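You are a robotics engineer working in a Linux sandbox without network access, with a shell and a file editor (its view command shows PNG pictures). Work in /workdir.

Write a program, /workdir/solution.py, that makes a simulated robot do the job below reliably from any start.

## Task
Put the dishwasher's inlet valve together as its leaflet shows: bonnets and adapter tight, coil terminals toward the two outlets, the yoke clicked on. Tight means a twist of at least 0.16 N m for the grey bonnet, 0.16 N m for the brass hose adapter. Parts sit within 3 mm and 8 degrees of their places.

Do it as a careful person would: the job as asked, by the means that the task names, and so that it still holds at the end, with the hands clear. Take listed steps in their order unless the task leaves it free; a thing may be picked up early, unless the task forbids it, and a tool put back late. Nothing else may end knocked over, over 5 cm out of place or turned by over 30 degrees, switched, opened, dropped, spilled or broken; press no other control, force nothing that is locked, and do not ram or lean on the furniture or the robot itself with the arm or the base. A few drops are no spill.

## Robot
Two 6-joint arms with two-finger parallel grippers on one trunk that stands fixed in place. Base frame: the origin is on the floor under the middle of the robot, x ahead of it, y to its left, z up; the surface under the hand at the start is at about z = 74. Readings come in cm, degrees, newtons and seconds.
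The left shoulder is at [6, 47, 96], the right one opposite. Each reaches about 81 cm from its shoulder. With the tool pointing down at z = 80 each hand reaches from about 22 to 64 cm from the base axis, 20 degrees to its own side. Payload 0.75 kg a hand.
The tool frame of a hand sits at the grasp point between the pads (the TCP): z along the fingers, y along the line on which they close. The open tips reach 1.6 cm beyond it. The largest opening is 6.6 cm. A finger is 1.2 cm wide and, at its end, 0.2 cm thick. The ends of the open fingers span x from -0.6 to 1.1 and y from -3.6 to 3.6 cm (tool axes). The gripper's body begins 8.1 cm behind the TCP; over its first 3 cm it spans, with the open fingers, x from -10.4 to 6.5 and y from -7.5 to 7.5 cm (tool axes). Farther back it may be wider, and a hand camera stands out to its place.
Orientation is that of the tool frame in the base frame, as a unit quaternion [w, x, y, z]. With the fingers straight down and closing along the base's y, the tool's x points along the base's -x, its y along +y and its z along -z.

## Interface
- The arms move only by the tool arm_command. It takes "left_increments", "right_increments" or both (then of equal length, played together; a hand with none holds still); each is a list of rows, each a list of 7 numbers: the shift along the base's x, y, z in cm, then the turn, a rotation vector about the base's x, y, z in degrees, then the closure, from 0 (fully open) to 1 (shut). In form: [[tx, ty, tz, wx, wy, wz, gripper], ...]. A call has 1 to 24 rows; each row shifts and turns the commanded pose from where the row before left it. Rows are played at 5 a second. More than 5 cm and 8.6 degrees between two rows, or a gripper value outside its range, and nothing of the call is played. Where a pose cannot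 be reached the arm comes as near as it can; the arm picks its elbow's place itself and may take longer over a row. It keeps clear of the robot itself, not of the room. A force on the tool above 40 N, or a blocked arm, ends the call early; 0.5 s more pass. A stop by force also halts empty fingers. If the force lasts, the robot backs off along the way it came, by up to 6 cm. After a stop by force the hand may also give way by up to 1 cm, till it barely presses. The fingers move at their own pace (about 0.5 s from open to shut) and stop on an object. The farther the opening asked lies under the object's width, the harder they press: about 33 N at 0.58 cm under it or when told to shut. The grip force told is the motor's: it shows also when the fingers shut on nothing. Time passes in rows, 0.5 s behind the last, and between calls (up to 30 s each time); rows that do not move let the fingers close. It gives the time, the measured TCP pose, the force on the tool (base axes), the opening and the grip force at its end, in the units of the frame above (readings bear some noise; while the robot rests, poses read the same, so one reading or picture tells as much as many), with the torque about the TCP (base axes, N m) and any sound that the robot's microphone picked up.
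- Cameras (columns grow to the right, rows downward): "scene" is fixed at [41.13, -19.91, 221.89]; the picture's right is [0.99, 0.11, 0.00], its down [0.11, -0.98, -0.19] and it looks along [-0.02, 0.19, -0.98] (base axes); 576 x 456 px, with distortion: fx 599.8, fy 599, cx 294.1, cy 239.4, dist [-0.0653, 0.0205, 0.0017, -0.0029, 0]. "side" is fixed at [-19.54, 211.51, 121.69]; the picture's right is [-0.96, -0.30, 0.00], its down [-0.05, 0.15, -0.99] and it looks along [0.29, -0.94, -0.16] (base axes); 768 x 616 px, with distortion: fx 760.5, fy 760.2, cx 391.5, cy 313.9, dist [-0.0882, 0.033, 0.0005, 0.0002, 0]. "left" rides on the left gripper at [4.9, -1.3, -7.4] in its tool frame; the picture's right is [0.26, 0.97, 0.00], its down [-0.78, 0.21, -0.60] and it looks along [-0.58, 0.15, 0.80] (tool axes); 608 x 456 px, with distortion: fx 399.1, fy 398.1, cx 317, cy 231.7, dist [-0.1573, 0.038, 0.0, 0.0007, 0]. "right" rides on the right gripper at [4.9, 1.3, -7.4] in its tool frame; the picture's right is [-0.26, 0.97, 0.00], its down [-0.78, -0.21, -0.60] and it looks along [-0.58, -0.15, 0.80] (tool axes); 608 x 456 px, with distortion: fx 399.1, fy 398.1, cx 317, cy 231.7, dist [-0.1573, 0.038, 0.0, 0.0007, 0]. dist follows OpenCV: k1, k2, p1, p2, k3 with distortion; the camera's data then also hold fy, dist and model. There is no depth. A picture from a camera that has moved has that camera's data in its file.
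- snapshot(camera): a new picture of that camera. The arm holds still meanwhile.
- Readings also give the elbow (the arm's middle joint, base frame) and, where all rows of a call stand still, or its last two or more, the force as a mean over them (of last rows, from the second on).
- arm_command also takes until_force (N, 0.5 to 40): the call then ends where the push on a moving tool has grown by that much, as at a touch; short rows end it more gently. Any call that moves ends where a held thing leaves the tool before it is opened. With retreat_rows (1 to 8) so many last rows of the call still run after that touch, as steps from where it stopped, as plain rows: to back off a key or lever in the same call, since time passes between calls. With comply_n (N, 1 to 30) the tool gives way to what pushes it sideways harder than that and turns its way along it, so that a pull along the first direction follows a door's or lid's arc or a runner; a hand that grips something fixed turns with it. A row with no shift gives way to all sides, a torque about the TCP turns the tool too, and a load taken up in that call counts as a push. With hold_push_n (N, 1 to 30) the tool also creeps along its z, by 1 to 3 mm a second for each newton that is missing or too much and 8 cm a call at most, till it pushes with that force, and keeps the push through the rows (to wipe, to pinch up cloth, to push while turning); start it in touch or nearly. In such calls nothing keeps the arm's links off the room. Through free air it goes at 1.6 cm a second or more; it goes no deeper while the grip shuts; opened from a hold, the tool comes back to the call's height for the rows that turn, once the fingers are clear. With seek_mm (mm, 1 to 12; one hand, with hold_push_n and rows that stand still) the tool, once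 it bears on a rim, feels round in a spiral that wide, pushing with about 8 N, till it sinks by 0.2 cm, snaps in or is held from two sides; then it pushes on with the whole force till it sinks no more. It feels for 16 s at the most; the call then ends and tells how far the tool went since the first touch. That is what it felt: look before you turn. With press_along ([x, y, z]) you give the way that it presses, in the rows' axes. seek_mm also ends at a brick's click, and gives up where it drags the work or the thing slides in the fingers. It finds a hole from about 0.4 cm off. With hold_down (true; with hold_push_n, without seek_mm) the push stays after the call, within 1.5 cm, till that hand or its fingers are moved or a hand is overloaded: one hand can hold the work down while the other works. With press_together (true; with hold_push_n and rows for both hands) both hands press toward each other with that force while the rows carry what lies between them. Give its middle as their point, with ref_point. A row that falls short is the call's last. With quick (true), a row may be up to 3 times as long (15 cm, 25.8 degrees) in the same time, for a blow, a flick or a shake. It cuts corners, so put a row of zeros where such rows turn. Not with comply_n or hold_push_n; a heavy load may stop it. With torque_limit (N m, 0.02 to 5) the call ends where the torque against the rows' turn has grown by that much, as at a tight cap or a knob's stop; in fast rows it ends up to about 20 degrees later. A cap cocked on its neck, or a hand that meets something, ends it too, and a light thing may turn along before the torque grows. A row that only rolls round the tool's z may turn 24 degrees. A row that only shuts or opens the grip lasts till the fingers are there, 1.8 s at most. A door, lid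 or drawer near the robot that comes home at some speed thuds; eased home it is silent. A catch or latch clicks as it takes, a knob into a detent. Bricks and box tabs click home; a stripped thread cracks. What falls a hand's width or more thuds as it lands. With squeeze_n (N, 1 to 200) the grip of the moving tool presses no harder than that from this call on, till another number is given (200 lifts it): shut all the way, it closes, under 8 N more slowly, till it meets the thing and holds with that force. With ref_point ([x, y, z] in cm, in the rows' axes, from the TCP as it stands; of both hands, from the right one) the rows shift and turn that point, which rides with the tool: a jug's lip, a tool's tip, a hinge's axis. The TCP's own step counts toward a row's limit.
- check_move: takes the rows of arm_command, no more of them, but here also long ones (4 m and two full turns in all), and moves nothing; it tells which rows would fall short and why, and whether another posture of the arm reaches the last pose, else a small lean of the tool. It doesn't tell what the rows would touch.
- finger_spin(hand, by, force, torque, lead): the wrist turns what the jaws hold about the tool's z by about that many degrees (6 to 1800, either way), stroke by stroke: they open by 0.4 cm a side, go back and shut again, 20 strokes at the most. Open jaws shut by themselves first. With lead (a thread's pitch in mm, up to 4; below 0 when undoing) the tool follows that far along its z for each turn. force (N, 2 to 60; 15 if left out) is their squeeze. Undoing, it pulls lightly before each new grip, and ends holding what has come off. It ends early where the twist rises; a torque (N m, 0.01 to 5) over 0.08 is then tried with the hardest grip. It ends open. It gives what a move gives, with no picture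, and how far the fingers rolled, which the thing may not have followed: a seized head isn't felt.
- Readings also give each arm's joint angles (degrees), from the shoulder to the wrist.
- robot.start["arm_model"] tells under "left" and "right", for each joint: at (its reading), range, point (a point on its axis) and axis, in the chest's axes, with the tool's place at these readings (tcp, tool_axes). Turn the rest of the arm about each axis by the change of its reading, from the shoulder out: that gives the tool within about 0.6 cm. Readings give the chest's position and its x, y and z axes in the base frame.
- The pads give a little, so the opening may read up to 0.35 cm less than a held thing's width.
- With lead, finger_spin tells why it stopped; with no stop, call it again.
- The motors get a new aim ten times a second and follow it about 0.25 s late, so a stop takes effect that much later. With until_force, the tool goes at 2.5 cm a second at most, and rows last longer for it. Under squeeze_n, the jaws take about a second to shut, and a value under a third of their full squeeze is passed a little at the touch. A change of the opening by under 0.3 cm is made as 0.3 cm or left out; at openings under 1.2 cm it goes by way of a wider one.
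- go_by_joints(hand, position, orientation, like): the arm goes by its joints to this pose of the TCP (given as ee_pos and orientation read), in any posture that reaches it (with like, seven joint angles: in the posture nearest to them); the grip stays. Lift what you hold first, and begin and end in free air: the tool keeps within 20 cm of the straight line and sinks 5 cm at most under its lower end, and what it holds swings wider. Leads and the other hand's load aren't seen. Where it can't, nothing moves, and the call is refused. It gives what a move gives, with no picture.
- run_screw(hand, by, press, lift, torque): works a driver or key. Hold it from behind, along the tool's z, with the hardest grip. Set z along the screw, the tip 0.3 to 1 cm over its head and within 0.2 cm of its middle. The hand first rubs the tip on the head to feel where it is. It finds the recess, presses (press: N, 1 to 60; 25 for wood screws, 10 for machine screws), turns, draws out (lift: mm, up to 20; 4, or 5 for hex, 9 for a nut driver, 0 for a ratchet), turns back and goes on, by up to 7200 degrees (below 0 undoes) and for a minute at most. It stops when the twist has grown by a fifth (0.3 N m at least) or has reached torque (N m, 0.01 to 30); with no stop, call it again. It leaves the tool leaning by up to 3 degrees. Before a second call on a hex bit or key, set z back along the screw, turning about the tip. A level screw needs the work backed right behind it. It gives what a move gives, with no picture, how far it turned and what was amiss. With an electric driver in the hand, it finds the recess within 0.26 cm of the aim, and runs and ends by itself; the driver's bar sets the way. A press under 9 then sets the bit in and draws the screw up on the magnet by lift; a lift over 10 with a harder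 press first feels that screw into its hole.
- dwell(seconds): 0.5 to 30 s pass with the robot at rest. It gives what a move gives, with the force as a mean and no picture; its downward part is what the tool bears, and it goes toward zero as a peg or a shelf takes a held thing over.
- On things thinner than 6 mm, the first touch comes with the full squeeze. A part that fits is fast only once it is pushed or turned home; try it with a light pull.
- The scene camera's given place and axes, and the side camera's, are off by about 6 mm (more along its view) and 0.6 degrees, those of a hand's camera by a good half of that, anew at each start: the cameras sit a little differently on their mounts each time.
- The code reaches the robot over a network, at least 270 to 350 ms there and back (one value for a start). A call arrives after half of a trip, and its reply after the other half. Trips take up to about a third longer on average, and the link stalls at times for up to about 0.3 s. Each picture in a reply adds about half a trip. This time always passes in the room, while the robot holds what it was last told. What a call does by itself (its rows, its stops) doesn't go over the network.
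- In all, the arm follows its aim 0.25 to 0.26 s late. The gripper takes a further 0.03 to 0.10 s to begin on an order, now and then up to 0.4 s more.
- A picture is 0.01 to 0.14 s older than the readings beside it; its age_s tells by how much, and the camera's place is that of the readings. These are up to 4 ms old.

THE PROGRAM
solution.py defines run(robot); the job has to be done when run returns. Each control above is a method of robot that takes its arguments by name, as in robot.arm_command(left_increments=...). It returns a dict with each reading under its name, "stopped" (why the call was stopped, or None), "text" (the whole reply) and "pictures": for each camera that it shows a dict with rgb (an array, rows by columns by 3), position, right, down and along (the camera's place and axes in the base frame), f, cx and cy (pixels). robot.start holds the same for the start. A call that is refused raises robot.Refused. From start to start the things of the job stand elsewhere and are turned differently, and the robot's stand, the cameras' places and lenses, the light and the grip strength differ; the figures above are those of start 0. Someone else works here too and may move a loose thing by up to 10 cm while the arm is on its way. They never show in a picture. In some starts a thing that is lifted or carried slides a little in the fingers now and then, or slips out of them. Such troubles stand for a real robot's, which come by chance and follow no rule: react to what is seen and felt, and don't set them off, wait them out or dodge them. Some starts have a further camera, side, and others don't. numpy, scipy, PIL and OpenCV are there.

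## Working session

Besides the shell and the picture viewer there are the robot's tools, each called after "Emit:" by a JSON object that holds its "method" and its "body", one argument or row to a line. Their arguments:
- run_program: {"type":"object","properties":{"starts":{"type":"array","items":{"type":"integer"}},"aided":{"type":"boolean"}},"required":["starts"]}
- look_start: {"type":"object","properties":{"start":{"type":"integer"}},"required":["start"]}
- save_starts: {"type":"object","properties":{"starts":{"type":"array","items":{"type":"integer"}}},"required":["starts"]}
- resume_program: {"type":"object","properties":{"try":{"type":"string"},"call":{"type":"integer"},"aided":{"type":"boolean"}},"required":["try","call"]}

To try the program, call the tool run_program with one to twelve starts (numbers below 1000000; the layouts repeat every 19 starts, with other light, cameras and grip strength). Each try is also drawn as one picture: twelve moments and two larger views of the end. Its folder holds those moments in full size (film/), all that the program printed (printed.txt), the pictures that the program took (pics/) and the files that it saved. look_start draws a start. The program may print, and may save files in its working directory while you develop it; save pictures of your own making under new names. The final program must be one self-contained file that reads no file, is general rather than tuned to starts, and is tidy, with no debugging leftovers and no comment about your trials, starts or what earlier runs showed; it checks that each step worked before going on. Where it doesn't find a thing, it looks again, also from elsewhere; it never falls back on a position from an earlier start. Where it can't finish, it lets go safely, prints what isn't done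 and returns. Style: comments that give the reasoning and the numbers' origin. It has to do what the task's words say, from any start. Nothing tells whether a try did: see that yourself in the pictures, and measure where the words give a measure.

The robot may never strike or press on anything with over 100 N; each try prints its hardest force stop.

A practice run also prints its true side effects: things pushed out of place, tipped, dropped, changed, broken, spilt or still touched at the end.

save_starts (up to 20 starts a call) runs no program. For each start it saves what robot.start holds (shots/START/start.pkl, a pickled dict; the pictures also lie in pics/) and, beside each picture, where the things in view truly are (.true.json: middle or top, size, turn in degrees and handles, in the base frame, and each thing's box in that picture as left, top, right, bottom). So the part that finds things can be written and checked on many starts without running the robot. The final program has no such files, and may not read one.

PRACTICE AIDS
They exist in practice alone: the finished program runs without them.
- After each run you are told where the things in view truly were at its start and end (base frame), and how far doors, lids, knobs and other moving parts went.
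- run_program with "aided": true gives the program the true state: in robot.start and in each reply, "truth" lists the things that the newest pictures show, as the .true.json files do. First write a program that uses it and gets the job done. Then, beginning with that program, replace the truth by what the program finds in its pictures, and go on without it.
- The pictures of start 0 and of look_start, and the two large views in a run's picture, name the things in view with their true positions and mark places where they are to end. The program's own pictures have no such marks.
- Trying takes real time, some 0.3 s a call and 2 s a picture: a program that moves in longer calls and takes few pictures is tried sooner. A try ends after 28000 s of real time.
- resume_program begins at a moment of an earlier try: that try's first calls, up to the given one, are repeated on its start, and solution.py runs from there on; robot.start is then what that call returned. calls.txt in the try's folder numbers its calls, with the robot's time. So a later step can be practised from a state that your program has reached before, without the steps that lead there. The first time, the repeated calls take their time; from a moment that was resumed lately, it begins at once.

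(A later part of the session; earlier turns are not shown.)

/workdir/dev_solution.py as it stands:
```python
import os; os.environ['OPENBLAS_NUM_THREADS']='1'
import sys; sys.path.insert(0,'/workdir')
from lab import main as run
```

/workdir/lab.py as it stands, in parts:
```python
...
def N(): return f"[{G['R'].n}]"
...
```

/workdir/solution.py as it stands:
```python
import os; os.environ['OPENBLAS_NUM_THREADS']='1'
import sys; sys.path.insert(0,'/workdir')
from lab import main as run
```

```bash
cd /workdir
cd runs; grep -h "out of reach" 036_start*/log.txt | cut -c1-330 | awk '{$1="";print}' | sed 's/[0-9.]\+/N/g' | sort | uniq -c; grep -n -B12 -A6 "couldn't follow" 036_start1/log.txt | cut -c1-260 | sed -n '1,20p;40,62p' | grep -v "True s"
```

```text
367-  [581] aimed [-0.4  0.4  0.1]
370-  [584] down 4.8 [-0.5  0.7 -0.4] F [ 1.2 -0.6  3. ]
371- [585] gripped bonnet left tilt 0 pitch 0 w 1.78/1.91 at [31.45  8.74 80.38] q [ -56.   34.   91.   -2.   55. -158.]
372-  [586] roll 85  z 80.35 F [-1.   0.8 16.5] T 0.06 w 1.78 [([32.8, 5.2, 76.5], -92.0), ([31.5, 8.3, 79.6], 35.0)]
373-  [587] roll 7  z 80.35 F [ 2.6 -3.  16.6] T 0.12 w 1.78 [([32.8, 5.2, 76.5], -92.0), ([31.5, 8.3, 79.6], 28.0)]
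374-  [588] roll 8  z 80.35 F [ 2.7 -3.1 15.2] T 0.16 w 1.78 [([32.8, 5.2, 76.5], -92.0), ([31.5, 8.3, 79.6], 19.0)]
375-  [589] roll 8  z 80.35 F [ 1.  -3.  17.3] T 0.09 w 1.78 [([32.8, 5.3, 76.5], -92.0), ([31.5, 8.3, 79.6], 11.0)]
376-  [590] roll 8  z 80.35 F [-0.1 -3.  16.4] T 0.19 w 1.78 [([32.8, 5.3, 76.5], -92.0), ([31.5, 8.3, 79.6], 3.0)]
377-  [591] roll 7  z 80.35 F [ 1.5 -2.5 15.8] T 0.27 w 1.78 [([32.8, 5.3, 76.5], -92.0), ([31.5, 8.3, 79.6], -4.0)]
378-  [592] roll 8  z 80.36 F [-0.3 -0.8 15.8] T 0.39 w 1.78 [([32.8, 5.3, 76.5], -92.0), ([31.5, 8.3, 79.6], -12.0)]
379:!! [594] Setback: the left arm couldn't follow its rows.
380- [596] to grip bonnet left at [31.51  8.67 79.58] tilt 0 pitch 0
383-  [603] aimed [-0.2  0.  -0.3]
--
492-  [750] down 4.8 [-0.1  1.1 -0.8] F [ 0.4 -0.7  7. ]
493- [751] gripped bonnet left tilt 0 pitch 0 w 1.78/1.91 at [30.14  2.67 80.32] q [ -61.   41.   77.   -2.   62. -157.]
494-  [752] roll 7  z 80.31 F [ 1.2 -1.6 16.3] T 0.16 w 1.78 [([32.5, 4.5, 76.5], -106.0), ([30.4, 2.0, 79.6], 43.0)]
495-  [753] roll 8  z 80.30 F [ 0.9 -2.6 15. ] T 0.24 w 1.73 [([32.5, 4.5, 76.5], -106.0), ([30.4, 2.0, 79.6], 43.0)]
496-  [754] roll 8  z 80.32 F [-0.9  0.3 14.4] T 0.33 w 1.73 [([32.6, 4.4, 76.5], -107.0), ([30.4, 1.9, 79.6], 40.0)]
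497-  [755] roll 8  z 80.32 F [-2.8  2.1 14.8] T 0.34 w 1.73 [([32.9, 4.1, 76.5], -113.0), ([30.4, 1.9, 79.6], 33.0)]
498-  [756] roll 7  z 80.35 F [ 3.  -6.1 14.7] T 0.40 w 1.73 [([33.2, 3.6, 76.5], -120.0), ([30.5, 1.7, 79.6], 25.0)]
499-  [757] roll 8  z 80.36 F [-1.  -3.4 14.5] T 0.46 w 1.73 [([33.4, 3.1, 76.6], -129.0), ([30.4, 1.6, 79.6], 17.0)]
500:!! [759] Setback: the left arm couldn't follow its rows.
501- [761] to grip bonnet left at [30.15  2.58 79.58] tilt 0 pitch 0
502-  [764] valve body False s0.07v1.57 s0.08v1.57 d [0. 0. 0.] err[-9.1 18.6  0.4] tilt 0/0
503-!! [764] Setback: the valve body isn't where it should be.
504- [764] to relocate valve body [32.18  5.16 76.69]
505- [768] find valve body True [32.94  3.63 76.65] err[-1.6  3.3  0. ] tilt 0/0
506- [768] relocated valve body lost=False [32.94  3.63 76.65] err[-1.6  3.3  0. ] tilt 0/0
507- [768] to grip bonnet left at [29.94  2.3  79.55] tilt 0 pitch 0
510-  [774] aimed [-0.3 -0.6  0.2]
513-  [777] down 4.8 [-0.3  0.   1.6] F [ 0.3 -1.5  2.4]
514- [778] gripped bonnet left tilt 0 pitch 0 w 1.78/1.91 at [29.9   2.31 80.49] q [ -61.   42.   76.   -2.   62. -159.]
```

```bash
cd /workdir; ls; wc -l src/*.py; cat lab.py; cat dev_solution.py; nproc; free -g
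```

```text
__pycache__
bm.py
body.par
build.sh
cal0.py
calib.pkl
collect.py
dev.py
dev_solution.py
ed.py
exp.py
exp2.py
fb.py
ff.py
fitbody.py
fitfing.py
fitparts.py
fl.py
fp.py
fq.py
fv.py
jest.py
kin.py
lab.py
lagan.py
layouts.py
mont.py
offcal.py
pics
pl.py
runs
shapes_dev.py
shots
solution.py
src
start0
stats.py
surveys
sv.py
t.py
tools.py
v
work.py
    94 src/a_geom.py
   374 src/b_vision.py
    98 src/c_belief.py
    75 src/d_kin.py
   222 src/e_parts.py
   216 src/f_arm.py
   230 src/g_bench.py
   247 src/h_find.py
   242 src/i_plan.py
   209 src/j_job.py
   175 src/k_run.py
  2182 total
"""dev harness: recording robot wrapper and tracing (truth is only logged)"""
import pickle,sys,time,traceback,builtins
from work import *
import work
np.set_printoptions(precision=2,suppress=True,linewidth=190)
from shapes_dev import place_of
G=dict(R=None,bench=None)
class Rec:
    def __init__(s,robot): s.r=robot; s.start=robot.start; s.truth=robot.start.get('truth'); s.Refused=robot.Refused; s.n=0; s.t=0; s.pics=0; G['R']=s
    def __getattr__(s,name):
        if name.startswith('_'): raise AttributeError(name)
        def f(**k):
            r=getattr(s.r,name)(**k); s.n+=1; s.t=r.get('t',s.t)
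            if r.get('truth'): s.truth=r['truth']
            extra=[l for l in r['text'].split('\n') if l and not l.startswith(('left','right','chest','t:','stop'))]
            if name=='snapshot': s.pics+=1
            elif r.get('stopped') or extra: log(f'   <{s.n}>',(r.get('stopped') or '')[:110],*extra)
            return r
        return f
    def __getstate__(s): return dict(n=s.n,truth=s.truth,t=s.t,pics=s.pics)
    def __setstate__(s,d): s.__dict__.update(d)
def log(*a):
    with open('log.txt','a') as f: builtins.print(*a,file=f)
KINDS={'inlet valve body':BODY,'green flow restrictor':RESTRICTOR,'yellow strainer':STRAINER,'brass hose adapter':ADAPTER,'red diaphragm':DIAPHRAGM,'steel plunger':PLUNGER,'grey bonnet':BONNET,'blue coil':BLUE_COIL,'orange coil':ORANGE_COIL,'black yoke':YOKE,'plunger block':BLOCK}
def kind_named(n): return next(k for k in vars(work).values() if isinstance(k,Kind) and k.name==n)
Kind.__reduce__=lambda k:(kind_named,(k.name,))
def truth(t):
    L=[x for x in G['R'].truth or [] if KINDS.get(x['name']) is t.kind]
    return min(L,key=lambda x:norm(x['centre']-t.middle)) if L else None
def err(t):
    x=truth(t)
    if not x: return ''
    e=(apply(t.pose,inv(place_of(x))[:3,:3]@(x['centre']-place_of(x)[:3,3]))-x['centre'])*10
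    return f"err{e.round(1)} tilt {angle_between(t.pose[:3,2],Z):.0f}/{x['tilt']}"
def rel(t):
    x=truth(t); y=truth(G['bench'].body)
    return x and y and f"true {apply(inv(place_of(y)),x['centre'])} t{x['tilt']} y{wrap(x['yaw']-y['yaw']):.0f} body{y['centre'][:2]} {y['yaw']}"
def N(): return f"[{G['R'].n}]"
def wrapm(cls,name,after=None,before=None):
    f=getattr(cls,name)
    def g(s,*a,**k):
        if before: before(s,*a,**k)
        r=f(s,*a,**k)
        if after: after(s,r,*a,**k)
        return r
    setattr(cls,name,g)
def trace():
    def m(s,r,shot,t,slack): s.lastm=getattr(s,'lastm',[])+[f's{r.support:.2f}v{r.in_view:.2f}']
    wrapm(Bench,'measure',m); wrapm(Bench,'__init__',lambda s,*a:G.update(bench=s))
    f=Bench.check
    def check(s,shot,t):
        p0=t.middle; s.lastm=[]; r=f(s,shot,t)
        log(f'  {N()} {t.kind.name}',r,*s.lastm,'d',((t.middle-p0)*10).round(1),err(t))
        if r is False or (len(s.lastm)>1 and r and norm(t.middle-p0)>.3): keep(shot,t,'miss' if r is False else 'jump')
        return r
    Bench.check=check
    wrapm(Arm,'aim',lambda s,r,T,tol:log(f'  {N()} aimed',((s.pose-T)[:3,3]*10).round(1)))
    wrapm(Hands,'descend',lambda s,r,arm,goal,gate,*a:log(f'  {N()} down {gate:.1f}',((arm.pose-goal())[:3,3]*10).round(1),'F',arm.force))
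    wrapm(Hands,'grip',lambda s,r,arm,t,g,w,sq:log(f' {N()} gripped {t.kind.name} {arm.name} tilt {angle_between(arm.pose[:3,2],-Z):.0f} pitch {angle_between(g[:3,2],-Z):.0f} w {arm.width}/{w} at',arm.pose[:3,3],'q',arm.joints.round()),
          lambda s,arm,t,g,w,sq:log(f' {N()} to grip {t.kind.name} {arm.name} at',t.middle,f'tilt {angle_between((t.pose@g)[:3,2],-Z):.0f} pitch {angle_between(g[:3,2],-Z):.0f}'))
    f2=Arm.play
    def play(s,rows,**k):
        q=s.joints[5]; r=f2(s,rows,**k)
        if 'hold_push_n' in k or 'until_force' in k: log(f'  {N()} roll {s.joints[5]-q:.0f} {"STOP" if r else ""} z {s.pose[2,3]:.2f} F',s.force,'T %.2f'%(s.torque@-s.pose[:3,2]),'w',s.width,[(x['centre'],x['yaw']) for x in s.robot.truth or [] if 'body' in x['name'] or norm(x['centre']-s.pose[:3,3])<2.8 and ('bonnet' in x['name'] or 'adapter' in x['name'] or 'yoke' in x['name'])])
        return r
    Arm.play=play
    wrapm(Hands,'set_down',lambda s,r,arm:log(f' {N()} set down',arm.pose[:3,3]),lambda s,arm:log(f' {N()} to set down'))
    wrapm(Hands,'insert',lambda s,r,arm,seat,spin:log(f' {N()} inserted',(inv(s.body.pose)@arm.held.pose)[:3,3],rel(arm.held)),lambda s,arm,seat,spin:log(f' {N()} to insert'))
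    wrapm(Hands,'slide_body',lambda s,r,arm,h,g,w,pl:log(f' {N()} slid body',s.body.pose[:3,3],'wanted',pl[:3,3],'yaw off %.0f'%rotvec(s.body.pose@inv(pl))[2]))
    wrapm(Job,'finish',lambda s,r,seat:log(f'== {N()} t={G["R"].t:.0f} done {seat.kind.name}',seat.part.local[:3,3],rel(seat.part)))
    wrapm(Job,'relocate',lambda s,r,t,seat:log(f' {N()} relocated {t.kind.name} lost={t.lost}',t.middle,err(t)),lambda s,t,seat:log(f' {N()} to relocate {t.kind.name}',t.middle))
    wrapm(Finder,'find',lambda s,r,t,shots,*a:(r or len(shots)>1) and log(f' {N()} find {t.kind.name}',r,t.middle,err(t)))
    wrapm(Finder,'calibrate',lambda s,r,b:log(f' {N()} calibrated',b.middle,err(b),*(a.tool.offsets.round(1) for a in s.bench.arms.values())))
    def pr(*a):
        log('!!',N(),*a); builtins.print(N(),*a)
    work.print=pr
def keep(shot,t,tag):
    """saves a picture with the believed outline"""
    im=shot.picture.rgb[:,:,::-1].copy(); b=G['bench']
    _,_,uv,_,_=shot.picture.outline(t.shape,inv(shot.camera)@t.pose,shot.in_front(b.solids(t)))
    for u in uv: cv2.circle(im,tuple(np.round(u).astype(int).tolist()),1,(255,0,255),-1)
    cv2.imwrite(f'{tag}_{G["R"].n}_{t.kind.name.replace(" ","_")}.png',im)
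def main(robot):
    cv2.setNumThreads(1); trace(); R=Rec(robot); t0=time.process_time()
    try: work.run(R)
    except Exception: log(traceback.format_exc()); builtins.print(traceback.format_exc()[-900:])
    builtins.print('calls',R.n,'pics',R.pics,'t',R.t,'cpu %.0f'%(time.process_time()-t0),'MB',__import__('resource').getrusage(0).ru_maxrss//1024)
import os; os.environ['OPENBLAS_NUM_THREADS']='1'
import sys; sys.path.insert(0,'/workdir')
from lab import main as run
2
               total        used        free      shared  buff/cache   available
Mem:               3           0           3           0           0           3
Swap:              0           0           0
```

```bash
cd /workdir; cat src/a_geom.py src/b_vision.py src/c_belief.py
```

```text
import collections
import functools
import itertools

import cv2
import numpy as np
from scipy.spatial import ConvexHull
from scipy.spatial.transform import Rotation

# ----------------------------------------------------------------------------
# Poses are 4 x 4 matrices; lengths are in cm and angles in degrees.
# ----------------------------------------------------------------------------
X, Y, Z = np.eye(3)
inv = np.linalg.inv


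def norm(v):
    return float(np.linalg.norm(v))


def unit(v):
    return np.asarray(v, float) / max(norm(v), 1e-9)


def wrap(angle, period=360.0):
    return (angle + period / 2) % period - period / 2


def rot(vector):
    """Rotation matrix of a rotation vector."""
    return cv2.Rodrigues(np.radians(np.asarray(vector, float)))[0]


def rotvec(matrix):
    return np.degrees(Rotation.from_matrix(matrix[:3, :3]).as_rotvec())


def pose(position=(0, 0, 0), rotation=None):
    result = np.eye(4)
    result[:3, 3] = position
    if rotation is not None:
        result[:3, :3] = rotation
    return result


def shift(x=0.0, y=0.0, z=0.0):
    return pose((x, y, z))


def turn(vector):
    return pose(rotation=rot(vector))


def step(six):
    """The small motion given by a shift and a rotation vector."""
    return pose(six[:3], rot(six[3:]))


def six(motion):
    return np.r_[motion[:3, 3], rotvec(motion)]


def apply(frame, points):
    return np.asarray(points, float) @ frame[:3, :3].T + frame[:3, 3]


def angle_between(a, b):
    return float(np.degrees(np.arctan2(norm(np.cross(a, b)), np.dot(a, b))))


def swing(a, b):
    """The shortest rotation that takes direction a to direction b."""
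    return rot(unit(np.cross(a, b)) * angle_between(a, b))


def heading(v):
    return float(np.degrees(np.arctan2(v[1], v[0])))


def toward(angle):
    return np.array([np.cos(np.radians(angle)), np.sin(np.radians(angle)), 0.0])


def cheapest(costs, limit=None):
    """Indices of the finite costs, cheapest first."""
    order = np.argsort(costs, axis=None)[:limit]
    return [np.unravel_index(i, costs.shape) for i in order[np.isfinite(costs.flat[order])]]


def adjoint(frame):
    """The matrix that carries a small motion from a frame's own axes to its parent's."""
    result = np.kron(np.eye(2), frame[:3, :3])
    result[:3, 3:] = np.radians(np.cross(frame[:3, 3], frame[:3, :3].T).T)
    return result


# ----------------------------------------------------------------------------
# Edge models, and how they are matched to a picture
# ----------------------------------------------------------------------------
class Shape:
    """Sampled edges of a thing, with the solids that hide them."""

    SKIN = 0.03  # solids are shrunk by this much, so that they don't hide their own edges

    def __init__(self, spacing=0.25):
        self.spacing = spacing
        self.creases = []  # point, tangent, weight
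        self.walls = []    # point on the axis, axis, radius, slope, weight
        self.tubes = []    # foot, axis, length, bore radius, outer radius
        self.blocks = []   # rows of (outward normal, offset)
        self.hulls = []    # points that span each solid

    def _count(self, length, least):
        return max(least, int(length / self.spacing + 0.5))

    def ring(self, radius, z, at=np.eye(4), weight=1.0):
        count = self._count(2 * np.pi * radius, 12)
        for a in np.arange(count) * 360 / count:
            out = toward(a)
            self.creases.append(np.r_[apply(at, radius * out + z * Z), at[:3, :3] @ np.cross(Z, out), weight])

    def line(self, a, b, at=np.eye(4), weight=1.0):
        a, b = apply(at, [a, b])
        count = self._count(norm(b - a) / 1.5, 2)
        for s in (np.arange(count) + 0.5) / count:
            self.creases.append(np.r_[a + s * (b - a), unit(b - a), weight])

    def wall(self, r0, z0, r1, z1, at=np.eye(4), weight=1.0):
        """A cone or cylinder, of which the two outlines are seen."""
        count = self._count(z1 - z0, 2)
        for s in (np.arange(count) + 0.5) / count:
            self.walls.append(np.r_[apply(at, (z0 + s * (z1 - z0)) * Z), at[:3, 2],
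                                    r0 + s * (r1 - r0), (r1 - r0) / (z1 - z0), weight])

    def tube(self, bore, radius, z0, z1, at=np.eye(4)):
        self.tubes.append(np.r_[apply(at, (z0 + self.SKIN) * Z), at[:3, 2], z1 - z0 - 2 * self.SKIN,
                                bore + self.SKIN if bore else 0.0, radius - self.SKIN])
        self.hulls.append(apply(at, [radius * toward(a) + z * Z for a in range(0, 360, 30) for z in (z0, z1)]))

    def lathe(self, profile, bore=0.0, at=np.eye(4)):
        """A turned solid from rows of (radius, z, weight of the rim there), with a bore right through."""
        for radius, z, weight in profile:
            if weight:
                self.ring(radius, z, at, weight)
        for (r0, z0, _), (r1, z1, _) in zip(profile, profile[1:]):
            if z1 - z0 > 0.25 and r0 == r1:
                self.wall(r0, z0, r1, z1, at)
            if z1 - z0 > 2 * self.SKIN:
                self.tube(bore, min(r0, r1), z0, z1, at)

    def block(self, low, high):
        self.frustum(*((low[0], high[0], low[1], high[1], z) for z in (low[2], high[2])))

    def frustum(self, near, far):
        """A solid between two level rectangles, each given as (x0, x1, y0, y1, z)."""
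        corners = np.array([[(r[i], r[j], r[4]) for i, j in ((0, 2), (1, 2), (1, 3), (0, 3))] for r in (near, far)])
        faces = [*corners[:, :3], *([corners[0, i - 1], corners[0, i], corners[1, i]] for i in range(4))]
        rows = []
        for a, b, c in faces:
            normal = unit(np.cross(b - a, c - a))
            normal *= np.sign(normal @ (a - corners.mean((0, 1))))
            rows.append(np.r_[normal, normal @ a - self.SKIN])
        self.blocks.append(np.array(rows))
        # Points all over it, since the corners of a large one may lie outside a picture.
        grid = np.linspace(corners[0], corners[1], 9)
        grid = np.linspace(grid[:, :2], grid[:, :1:-1], 9)
        self.hulls.append(np.linspace(grid[:, :, 0], grid[:, :, 1], 5).reshape(-1, 3))

    def frame(self, low, high, z, at=np.eye(4), weight=1.0, corner=0.0):
        """The four sides of a level rectangle."""
        for y in (low[1], high[1]):
            self.line((low[0] + corner, y, z), (high[0] - corner, y, z), at, weight)
        for x in (low[0], high[0]):
            self.line((x, low[1] + corner, z), (x, high[1] - corner, z), at, weight)

    def box(self, low, high, weight=1.0, corner=0.0, foot=True):
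        """A box; a rounded edge is drawn where its bulge lies, 0.3 radii inside the sharp one."""
        low, high = np.add(low, 0.3 * corner), np.subtract(high, 0.3 * corner)
        self.block(low, high)
        for z in (low[2], high[2])[0 if foot else 1:]:
            self.frame(low, high, z, weight=weight, corner=corner)
        for x in (low[0], high[0]):
            for y in (low[1], high[1]):
                self.line((x, y, low[2] + corner), (x, y, high[2] - corner), weight=weight)

    def done(self):
        self.creases = np.reshape(self.creases, (-1, 7))
        self.walls = np.reshape(self.walls, (-1, 9))
        self.tubes = np.reshape(self.tubes, (-1, 9))
        self.blocks = np.reshape(self.blocks, (-1, 6, 4))
        return self

    def edges(self, eye):
        """Points, tangents and weights of all edges, for an eye given in the shape's frame."""
        centre, axis, (radius, slope, weight) = self.walls[:, :3], self.walls[:, 3:6], self.walls[:, 6:].T
        height = np.sum((eye - centre) * axis, 1)
        out = eye - centre - height[:, None] * axis
        distance = np.linalg.norm(out, axis=1) + 1e-9
        out /= distance[:, None]
        cos = (radius + slope * height) / distance
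        sin = np.sqrt(np.clip(1 - cos ** 2, 0, 1))
        rows = [self.creases]
        for side in (-1, 1):
            spoke = cos[:, None] * out + side * sin[:, None] * np.cross(axis, out)
            rows.append(np.c_[centre + radius[:, None] * spoke, axis + slope[:, None] * spoke, weight * (sin > 0)])
        rows = np.concatenate(rows)
        return rows[:, :3], rows[:, 3:6], rows[:, 6]

    def distance(self, points):
        """How far each point is from the solids (below 0: within one)."""
        result = np.full(len(points), np.inf)
        if len(self.tubes):
            axis, (length, bore, radius) = self.tubes[:, 3:6], self.tubes[:, 6:].T
            out = points[:, None] - self.tubes[:, :3]
            z = np.sum(out * axis, 2)
            r = np.sqrt(np.maximum(np.sum(out * out, 2) - z * z, 0))
            gaps = np.stack([np.maximum(r - radius, np.where(bore > 0, bore - r, -np.inf)),
                             np.maximum(-z, z - length)], -1)
            result = self._beyond(gaps)
        if len(self.blocks):
            gaps = np.einsum("pk,bfk->pbf", points, self.blocks[..., :3]) - self.blocks[..., 3]
            result = np.minimum(result, self._beyond(gaps))
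        return result - self.SKIN

    @staticmethod
    def _beyond(gaps):
        return (np.linalg.norm(gaps.clip(min=0), axis=2) + gaps.max(2).clip(max=0)).min(1)

    def hides(self, eye, points):
        """Which of the points lie behind or within one of the solids."""
        rays = points - eye
        hidden = np.zeros(len(points), bool)
        if len(self.tubes):
            axis, (length, bore, radius) = self.tubes[:, 3:6], self.tubes[:, 6:].T
            start = eye - self.tubes[:, :3]
            z0, dz = np.sum(start * axis, 1), rays @ axis.T + 1e-9
            a = np.sum(rays ** 2, 1)[:, None] - dz ** 2 + 1e-9
            b = (rays @ start.T - z0 * dz) / a
            c = b * b - (np.sum(start ** 2, 1) - z0 ** 2) / a
            outer, inner = (np.sqrt(np.maximum(c + r ** 2 / a, 0)) for r in (radius, bore))
            enter = np.maximum(np.maximum(np.minimum(-z0 / dz, (length - z0) / dz), -b - outer), 0)
            leave = np.minimum(np.minimum(np.maximum(-z0 / dz, (length - z0) / dz), outer - b), 1)
            hidden |= np.any((leave > enter + 1e-6) & ((enter < -b - inner) | (leave > inner - b)), 1)
        if len(self.blocks):
            normals = self.blocks[..., :3]
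            speed = (rays @ normals.reshape(-1, 3).T).reshape(len(points), len(normals), 6) + 1e-9
            cut = (self.blocks[..., 3] - normals @ eye) / speed
            hidden |= np.any(np.where(speed > 0, cut, 1).min(2).clip(max=1)
                             > np.where(speed < 0, cut, 0).max(2).clip(min=0), 1)
        return hidden


class Picture:
    """A camera picture with its lens."""

    def __init__(self, data):
        self.rgb = np.ascontiguousarray(data["rgb"])
        self.height, self.width = self.rgb.shape[:2]
        self.focal = np.array([data["f"], data.get("fy", data["f"])])
        self.centre = np.array([data["cx"], data["cy"]])
        self.dist = np.array(data.get("dist", np.zeros(5)), float)
        self.given = pose(data["position"], Rotation.from_matrix(
            np.c_[data["right"], data["down"], data["along"]]).as_matrix())

    @functools.lru_cache(maxsize=5)  # many pictures are kept, but few are worked on at a time
    def gradients(self):
        """Gradients to the right and downward in three planes, as multiples of the picture's grain."""
        # Brightness and two colour differences; shadows leave no edge in the latter, so they count more.
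        mix = np.array([[0.33, 0.34, 0.33], [0.8, -0.8, 0.0], [0.4, 0.4, -0.8]], np.float32)
        planes = cv2.GaussianBlur(cv2.transform(self.rgb.astype(np.float32), mix), (0, 0), 0.7)
        planes[..., 1:] = cv2.GaussianBlur(planes[..., 1:], (0, 0), 0.7)
        du, dv = (cv2.Scharr(planes, -1, k, 1 - k, scale=1 / 32) for k in (1, 0))
        # Most of a picture is plain, so the median gradient measures the grain.
        grain = float(np.median(np.linalg.norm(du[::3, ::3], axis=2))) + 0.15
        return du / grain, dv / grain

    def project(self, points):
        """Pixels of points given in the camera's frame."""
        points = np.asarray(points, float)
        xy = np.clip(points[..., :2] / np.maximum(points[..., 2:], 0.1), -1.5, 1.5)
        x, y = xy[..., 0], xy[..., 1]
        k1, k2, p1, p2, k3 = self.dist
        r2 = x * x + y * y
        scale = 1 + r2 * (k1 + r2 * (k2 + r2 * k3))
        return self.centre + self.focal * np.stack([x * scale + 2 * p1 * x * y + p2 * (r2 + 2 * x * x),
                                                    y * scale + 2 * p2 * x * y + p1 * (r2 + 2 * y * y)], -1)

    def rays(self, pixels):
        pixels = np.asarray(pixels, float)
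        rays = np.concatenate([(pixels - self.centre) / self.focal, np.ones(pixels.shape[:-1] + (1,))], -1)
        for _ in range(10):
            rays[..., :2] += (pixels - self.project(rays)) / self.focal
        return rays

    def inside(self, pixels, margin=3):
        return np.all((pixels > margin) & (pixels < (self.width - 1 - margin, self.height - 1 - margin)), -1)

    @staticmethod
    def sample(image, pixels):
        return cv2.remap(image, pixels.astype(np.float32), None, cv2.INTER_LINEAR, borderMode=cv2.BORDER_REPLICATE)

    def strength(self, pixels, normals):
        """How strong an edge with the given normal is at each pixel (one row of pixels to a normal)."""
        along = normals[:, None, ::-1] * (1, -1)
        du, dv = (sum(self.sample(g, pixels + k * along) for k in (-1.2, 0, 1.2)) / 3 for g in self.gradients())
        nu, nv = normals[:, None, :1], normals[:, None, 1:]
        across, askew = np.sum((du * nu + dv * nv) ** 2, 2), np.sum((du * nv - dv * nu) ** 2, 2)
        return np.sqrt(np.maximum(across - 2 * askew, 0))

    def nearest_edges(self, pixels, normals, reach):
        """For each pixel the offset along its normal to the likeliest edge, and that edge's quality (0 to 1)."""
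        pitch = 0.5 if reach < 5 else 1.0
        offsets = np.arange(-reach - pitch, reach + 1.5 * pitch, pitch)
        s = self.strength(pixels[:, None] + offsets[:, None] * normals[:, None], normals)
        before, here, after = s[:, :-2], s[:, 1:-1], s[:, 2:]
        merit = ((here > before) & (here >= after)) * np.sqrt(np.clip(here - 2, 0, 30))
        merit *= np.exp(-(offsets[1:-1] / reach) ** 2)
        rows, best = np.arange(len(s)), merit.argmax(1)
        before, here, after = before[rows, best], here[rows, best], after[rows, best]
        fine = (after - before) / np.maximum(4 * here - 2 * before - 2 * after, 1e-6)
        return offsets[best + 1] + pitch * fine.clip(-1, 1), (merit[rows, best] > 0) * np.clip((here - 2) / 4, 0, 1)

    @functools.lru_cache(maxsize=8)
    def edge_maps(self):
        """For each of eight normal directions, how near to a clear edge of that direction each pixel is (0 to 255)."""
        du, dv = self.gradients()
        uu, uv, vv = (np.sum(a * b, 2) for a, b in ((du, du), (du, dv), (dv, dv)))
        maps = []
        for angle in np.arange(8) * 22.5:
            c, s, _ = toward(angle)
            across = np.float32(c * c) * uu + np.float32(2 * c * s) * uv + np.float32(s * s) * vv
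            level = np.sqrt(np.maximum(across - 5 * (uu + vv - across), 0))
            level = cv2.dilate(np.clip(level / 4 - 0.5, 0, 1), np.ones((3, 3)))
            maps.append((255 * cv2.GaussianBlur(level, (0, 0), 1.0)).astype(np.uint8))
        return np.array(maps)

    def any_edge(self):
        return self.edge_maps().max(0)

    def best_shifts(self, pixels, normals, weights, reach, stride=1):
        """The mean match of an outline for each shift of up to `reach` strides (rows, columns).

        With longer strides, the edges are thickened to suit.
        """
        pixels, span = np.round(pixels).astype(int), 2 * reach * stride + 1
        low, size = pixels.min(0), np.ptp(pixels, axis=0) + span
        crop = np.c_[np.eye(2), reach * stride - low]
        maps = [cv2.dilate(cv2.warpAffine(m, crop, tuple(size), flags=cv2.INTER_NEAREST), np.ones((2 * stride - 1,) * 2))
                for m in self.edge_maps()]
        bins = np.round(np.arctan2(normals[:, 1], normals[:, 0]) * 8 / np.pi).astype(int) % 8
        total = np.zeros((2 * reach + 1,) * 2, np.float32)
        for (u, v), k, weight in zip(pixels - low, bins, weights):
            total += np.float32(weight) * maps[k][v:v + span:stride, u:u + span:stride]
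        return total / (255 * weights.sum())

    def painted(self, colour):
        """Which pixels have a colour, given as ranges of hue, saturation and brightness (that of the table is 1)."""
        hsv = cv2.cvtColor(cv2.blur(self.rgb, (3, 3)).astype(np.float32), cv2.COLOR_RGB2HSV)
        hsv[..., 0] = (hsv[..., 0] + 30) % 360 - 30
        hsv[..., 2] /= np.median(hsv[:self.height // 2:4, ::4, 2])
        return cv2.inRange(hsv, *np.transpose(colour).astype(float)) > 0

    def outline(self, shape, place, others=()):
        """The visible edge points of a shape at `place` in the camera's frame.

        `others` lists (shape, place) of what may stand in front. Returns the points' indices, the points
        in the shape's frame, their pixels, their normals in the picture and their weights.
        """
        eye = inv(place)[:3, 3]
        points, tangents, weights = shape.edges(eye)
        seen = apply(place, points)
        pixels = self.project(seen)
        keep = np.flatnonzero(self.inside(pixels) & (seen[:, 2] > 1) & (weights > 0))
        for other, other_place in [(shape, place), *others]:
            if len(keep):
                back = inv(other_place)
                keep = keep[~other.hides(back[:3, 3], apply(back, seen[keep]))]
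        along = self.project(seen[keep] + 0.01 * tangents[keep] @ place[:3, :3].T) - pixels[keep]
        normals = along[:, ::-1] * (1, -1) / (np.linalg.norm(along, axis=1, keepdims=True) + 1e-9)
        return keep, points[keep], pixels[keep], normals, weights[keep]

    def slopes(self, place, points, normals):
        """Pixels moved along the normals for each cm and degree that the shape moves in its own frame."""
        seen = apply(place, points)
        base = self.project(seen)
        by_shift = np.stack([np.sum((self.project(seen + 0.01 * axis) - base) * normals, 1) * 100
                             for axis in place[:3, :3].T], 1)
        return np.c_[by_shift, np.radians(np.cross(points, by_shift))]


def robust(residuals, scale):
    """Tukey's weights."""
    return np.clip(1 - (residuals / scale) ** 2, 0, 1) ** 2


def rough_match(picture, shape, place, cov, others):
    """The likeliest change of a place that is too vague for the nearest edges to be the right ones.

    The outline is slid about as a whole, for a few values of what else changes it most (as a rule its turn).
    """
    _, points, _, normals, _ = picture.outline(shape, place, others)
    middle = np.tile(points.mean(0), (2, 1))
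    gain, slopes = picture.slopes(place, middle, np.eye(2)), picture.slopes(place, points, normals)
    scatter = gain @ cov @ gain.T + np.eye(2)
    by_shift = cov @ gain.T @ inv(scatter)
    remaining = cov - by_shift @ gain @ cov
    root = np.linalg.cholesky(remaining + 1e-8 * np.eye(6))
    _, sizes, modes = np.linalg.svd(slopes @ root, full_matrices=False)
    mode, count = root @ modes[0], min(int(1.2 * sizes[0] / np.sqrt(len(points))), 20)
    reach = int(min(3 * np.sqrt(scatter.diagonal().max()) + 2, 90))
    shifts = np.stack(np.meshgrid(*[np.arange(-reach, reach + 1)] * 2), -1)
    unlikely = np.sum(shifts @ inv(scatter) * shifts, 2)
    best = (-np.inf, np.zeros(6), np.zeros(2))
    for sigmas in np.arange(-count, count + 1) * 2.5 / (count + 0.5):
        _, _, pixels, normals, weights = picture.outline(shape, place @ step(sigmas * mode), others)
        if len(pixels) < 8:
            continue
        merit = picture.best_shifts(pixels, normals, weights, reach) - 0.006 * (unlikely + sigmas ** 2)
        if merit.max() > best[0]:
            best = (merit.max(), sigmas * mode, shifts.reshape(-1, 2)[merit.argmax()])
    _, change, moved = best
    aim = picture.project(apply(place @ step(change), middle[0])) + moved
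    for _ in range(3):
        change = change + by_shift @ (aim - picture.project(apply(place @ step(change), middle[0])))
    return change


def reading_noise(place):
    """Covariance that the unsteadiness of a camera's read pose (0.15 mm, 0.04 degrees) gives to a place seen."""
    carry = adjoint(inv(place))
    return carry @ np.diag(np.square([0.015] * 3 + [0.04] * 3)) @ carry.T


# place: in the camera's frame. support: the share of the visible outline that lies on edges.
# in_view: the visible share of the outline. points: how many of its points that is.
Match = collections.namedtuple("Match", "place information support in_view points")


def match(picture, shape, place, cov, others=()):
    """Fits a shape to a picture, from a first guess of its place in the camera's frame with covariance `cov`."""
    eye = inv(place)[:3, 3]
    points, _, weights = shape.edges(eye)
    free = min(weights[~shape.hides(eye, points)].sum(), 150)  # of a large thing, a part is as good as all
    _, points, pixels, normals, weights = picture.outline(shape, place, others)
    if len(points) < 8:
        return Match(place, np.zeros((6, 6)), 0.0, 0.0, 0.0)
    slopes = picture.slopes(place, points, normals)
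    doubt = np.sqrt(np.sum(slopes @ cov * slopes, 1))
    change = rough_match(picture, shape, place, cov, others) if doubt.max() > 2 else np.zeros(6)
    for reach in [r for r in (8, 6, 4.5, 3.5) if r < doubt.max()] + [2.5, 2, 2]:
        here = place @ step(change)
        _, points, pixels, normals, weights = picture.outline(shape, here, others)
        if len(points) < 8:
            return Match(place, np.zeros((6, 6)), 0.0, 0.0, 0.0)
        offsets, quality = picture.nearest_edges(pixels, normals, reach)
        slopes = picture.slopes(here, points, normals)
        wanted = offsets + slopes @ change
        for scale in (1.5, 1.0, 0.7, 0.6):
            # An edge is good to a third of the reach, or 0.7 pixels in the last rounds.
            trust = weights * quality * robust(wanted - slopes @ change, scale * reach) / (reach / 3) ** 2
            information = slopes.T @ (slopes * trust[:, None])
            change = cov @ np.linalg.solve(np.eye(6) + information @ cov, slopes.T @ (trust * wanted))
    support = np.sum(weights * quality * robust(wanted - slopes @ change, 2.0)) / weights.sum()
    # Errors of the model and of shading are shared by neighbouring points: count them as 20 at the most.
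    information *= min(1.0, 20 / max(support * weights.sum(), 1))
    information = np.linalg.solve(np.eye(6) + information @ reading_noise(place), information)
    return Match(place @ step(change), information, support, weights.sum() / max(free, 1e-6), weights.sum())


# ----------------------------------------------------------------------------
# One Kalman filter holds the errors of both arms and the poses of all things.
# Each picture thus calibrates the arm while it places the things in view.
# ----------------------------------------------------------------------------
class Belief:
    def __init__(self):
        self.links = []
        self.cov = np.zeros((0, 0))

    def add(self, link, sigma):
        """Makes room for a link's six unknowns and returns their place in the state."""
        self.links.append(link)
        self.cov = np.pad(self.cov, (0, 6))
        self.cov[-6:, -6:] = np.diag(np.square(sigma))
        return slice(len(self.cov) - 6, len(self.cov))

    def relation(self, link, reference):
        """A link's pose in the reference's frame (None: the base frame), and its slopes by the state."""
        place, slopes = link.chain()
        if reference is not None:
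            origin, origin_slopes = reference.chain()
            place = inv(origin) @ place
            slopes = slopes - adjoint(inv(place)) @ origin_slopes
        return place, slopes

    def spread(self, link, reference):
        slopes = self.relation(link, reference)[1]
        return slopes @ self.cov @ slopes.T

    def surprise(self, link, reference, measured, information):
        """By how many standard deviations a measured pose differs from the expected one."""
        place, slopes = self.relation(link, reference)
        error = six(inv(place) @ measured)
        weight = np.linalg.solve(np.eye(6) + information @ slopes @ self.cov @ slopes.T, information)
        return float(np.sqrt(abs(error @ weight @ error)))

    def update(self, link, reference, measured, information):
        place, slopes = self.relation(link, reference)
        cross = self.cov @ slopes.T
        gain = cross @ np.linalg.solve(np.eye(6) + information @ slopes @ cross, information)
        change = gain @ six(inv(place) @ measured)
        self.cov -= gain @ cross.T
        self.cov = (self.cov + self.cov.T) / 2
        for each in self.links:
            each.correct(change[each.index])


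class Link:
    """An uncertain pose, fixed to a parent link or (None) to the base frame."""

    def __init__(self, belief, parent, local, sigma):
        self.belief, self.parent, self.local = belief, parent, local
        self.index = belief.add(self, sigma)

    def correct(self, change):
        self.local = self.local @ step(change)

    def parent_chain(self):
        return self.parent.chain() if self.parent else (np.eye(4), np.zeros((6, len(self.belief.cov))))

    def chain(self):
        """The pose in the base frame, and how it moves in its own axes with each number of the state."""
        origin, slopes = self.parent_chain()
        slopes = adjoint(inv(self.local)) @ slopes
        slopes[:, self.index] += np.eye(6)
        return origin @ self.local, slopes

    @property
    def pose(self):
        return self.parent.pose @ self.local if self.parent else self.local

    def attach(self, parent):
        """Hands the link over to another parent without moving it."""
        self.local, slopes = self.belief.relation(self, parent)
        self.parent = parent
        cov = self.belief.cov
        cov[self.index] = slopes @ cov
        cov[:, self.index] = cov @ slopes.T

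    @property
    def pivot(self):
        """The point in the parent's frame about which the link is apt to turn."""
        return self.local[:3, 3]

    def in_own_axes(self, sigma, pivot=None):
        """The covariance of errors that are given along the parent's axes, about a pivot."""
        axes = adjoint(inv(self.local) @ pose(self.pivot if pivot is None else pivot))
        return axes @ np.diag(np.square(sigma)) @ axes.T

    def loosen(self, sigma, pivot=None):
        self.belief.cov[self.index, self.index] += self.in_own_axes(sigma, pivot)

    def reset(self, parent, local, sigma):
        self.parent, self.local = parent, local
        self.belief.cov[self.index] = self.belief.cov[:, self.index] = 0
        self.loosen(sigma)
```

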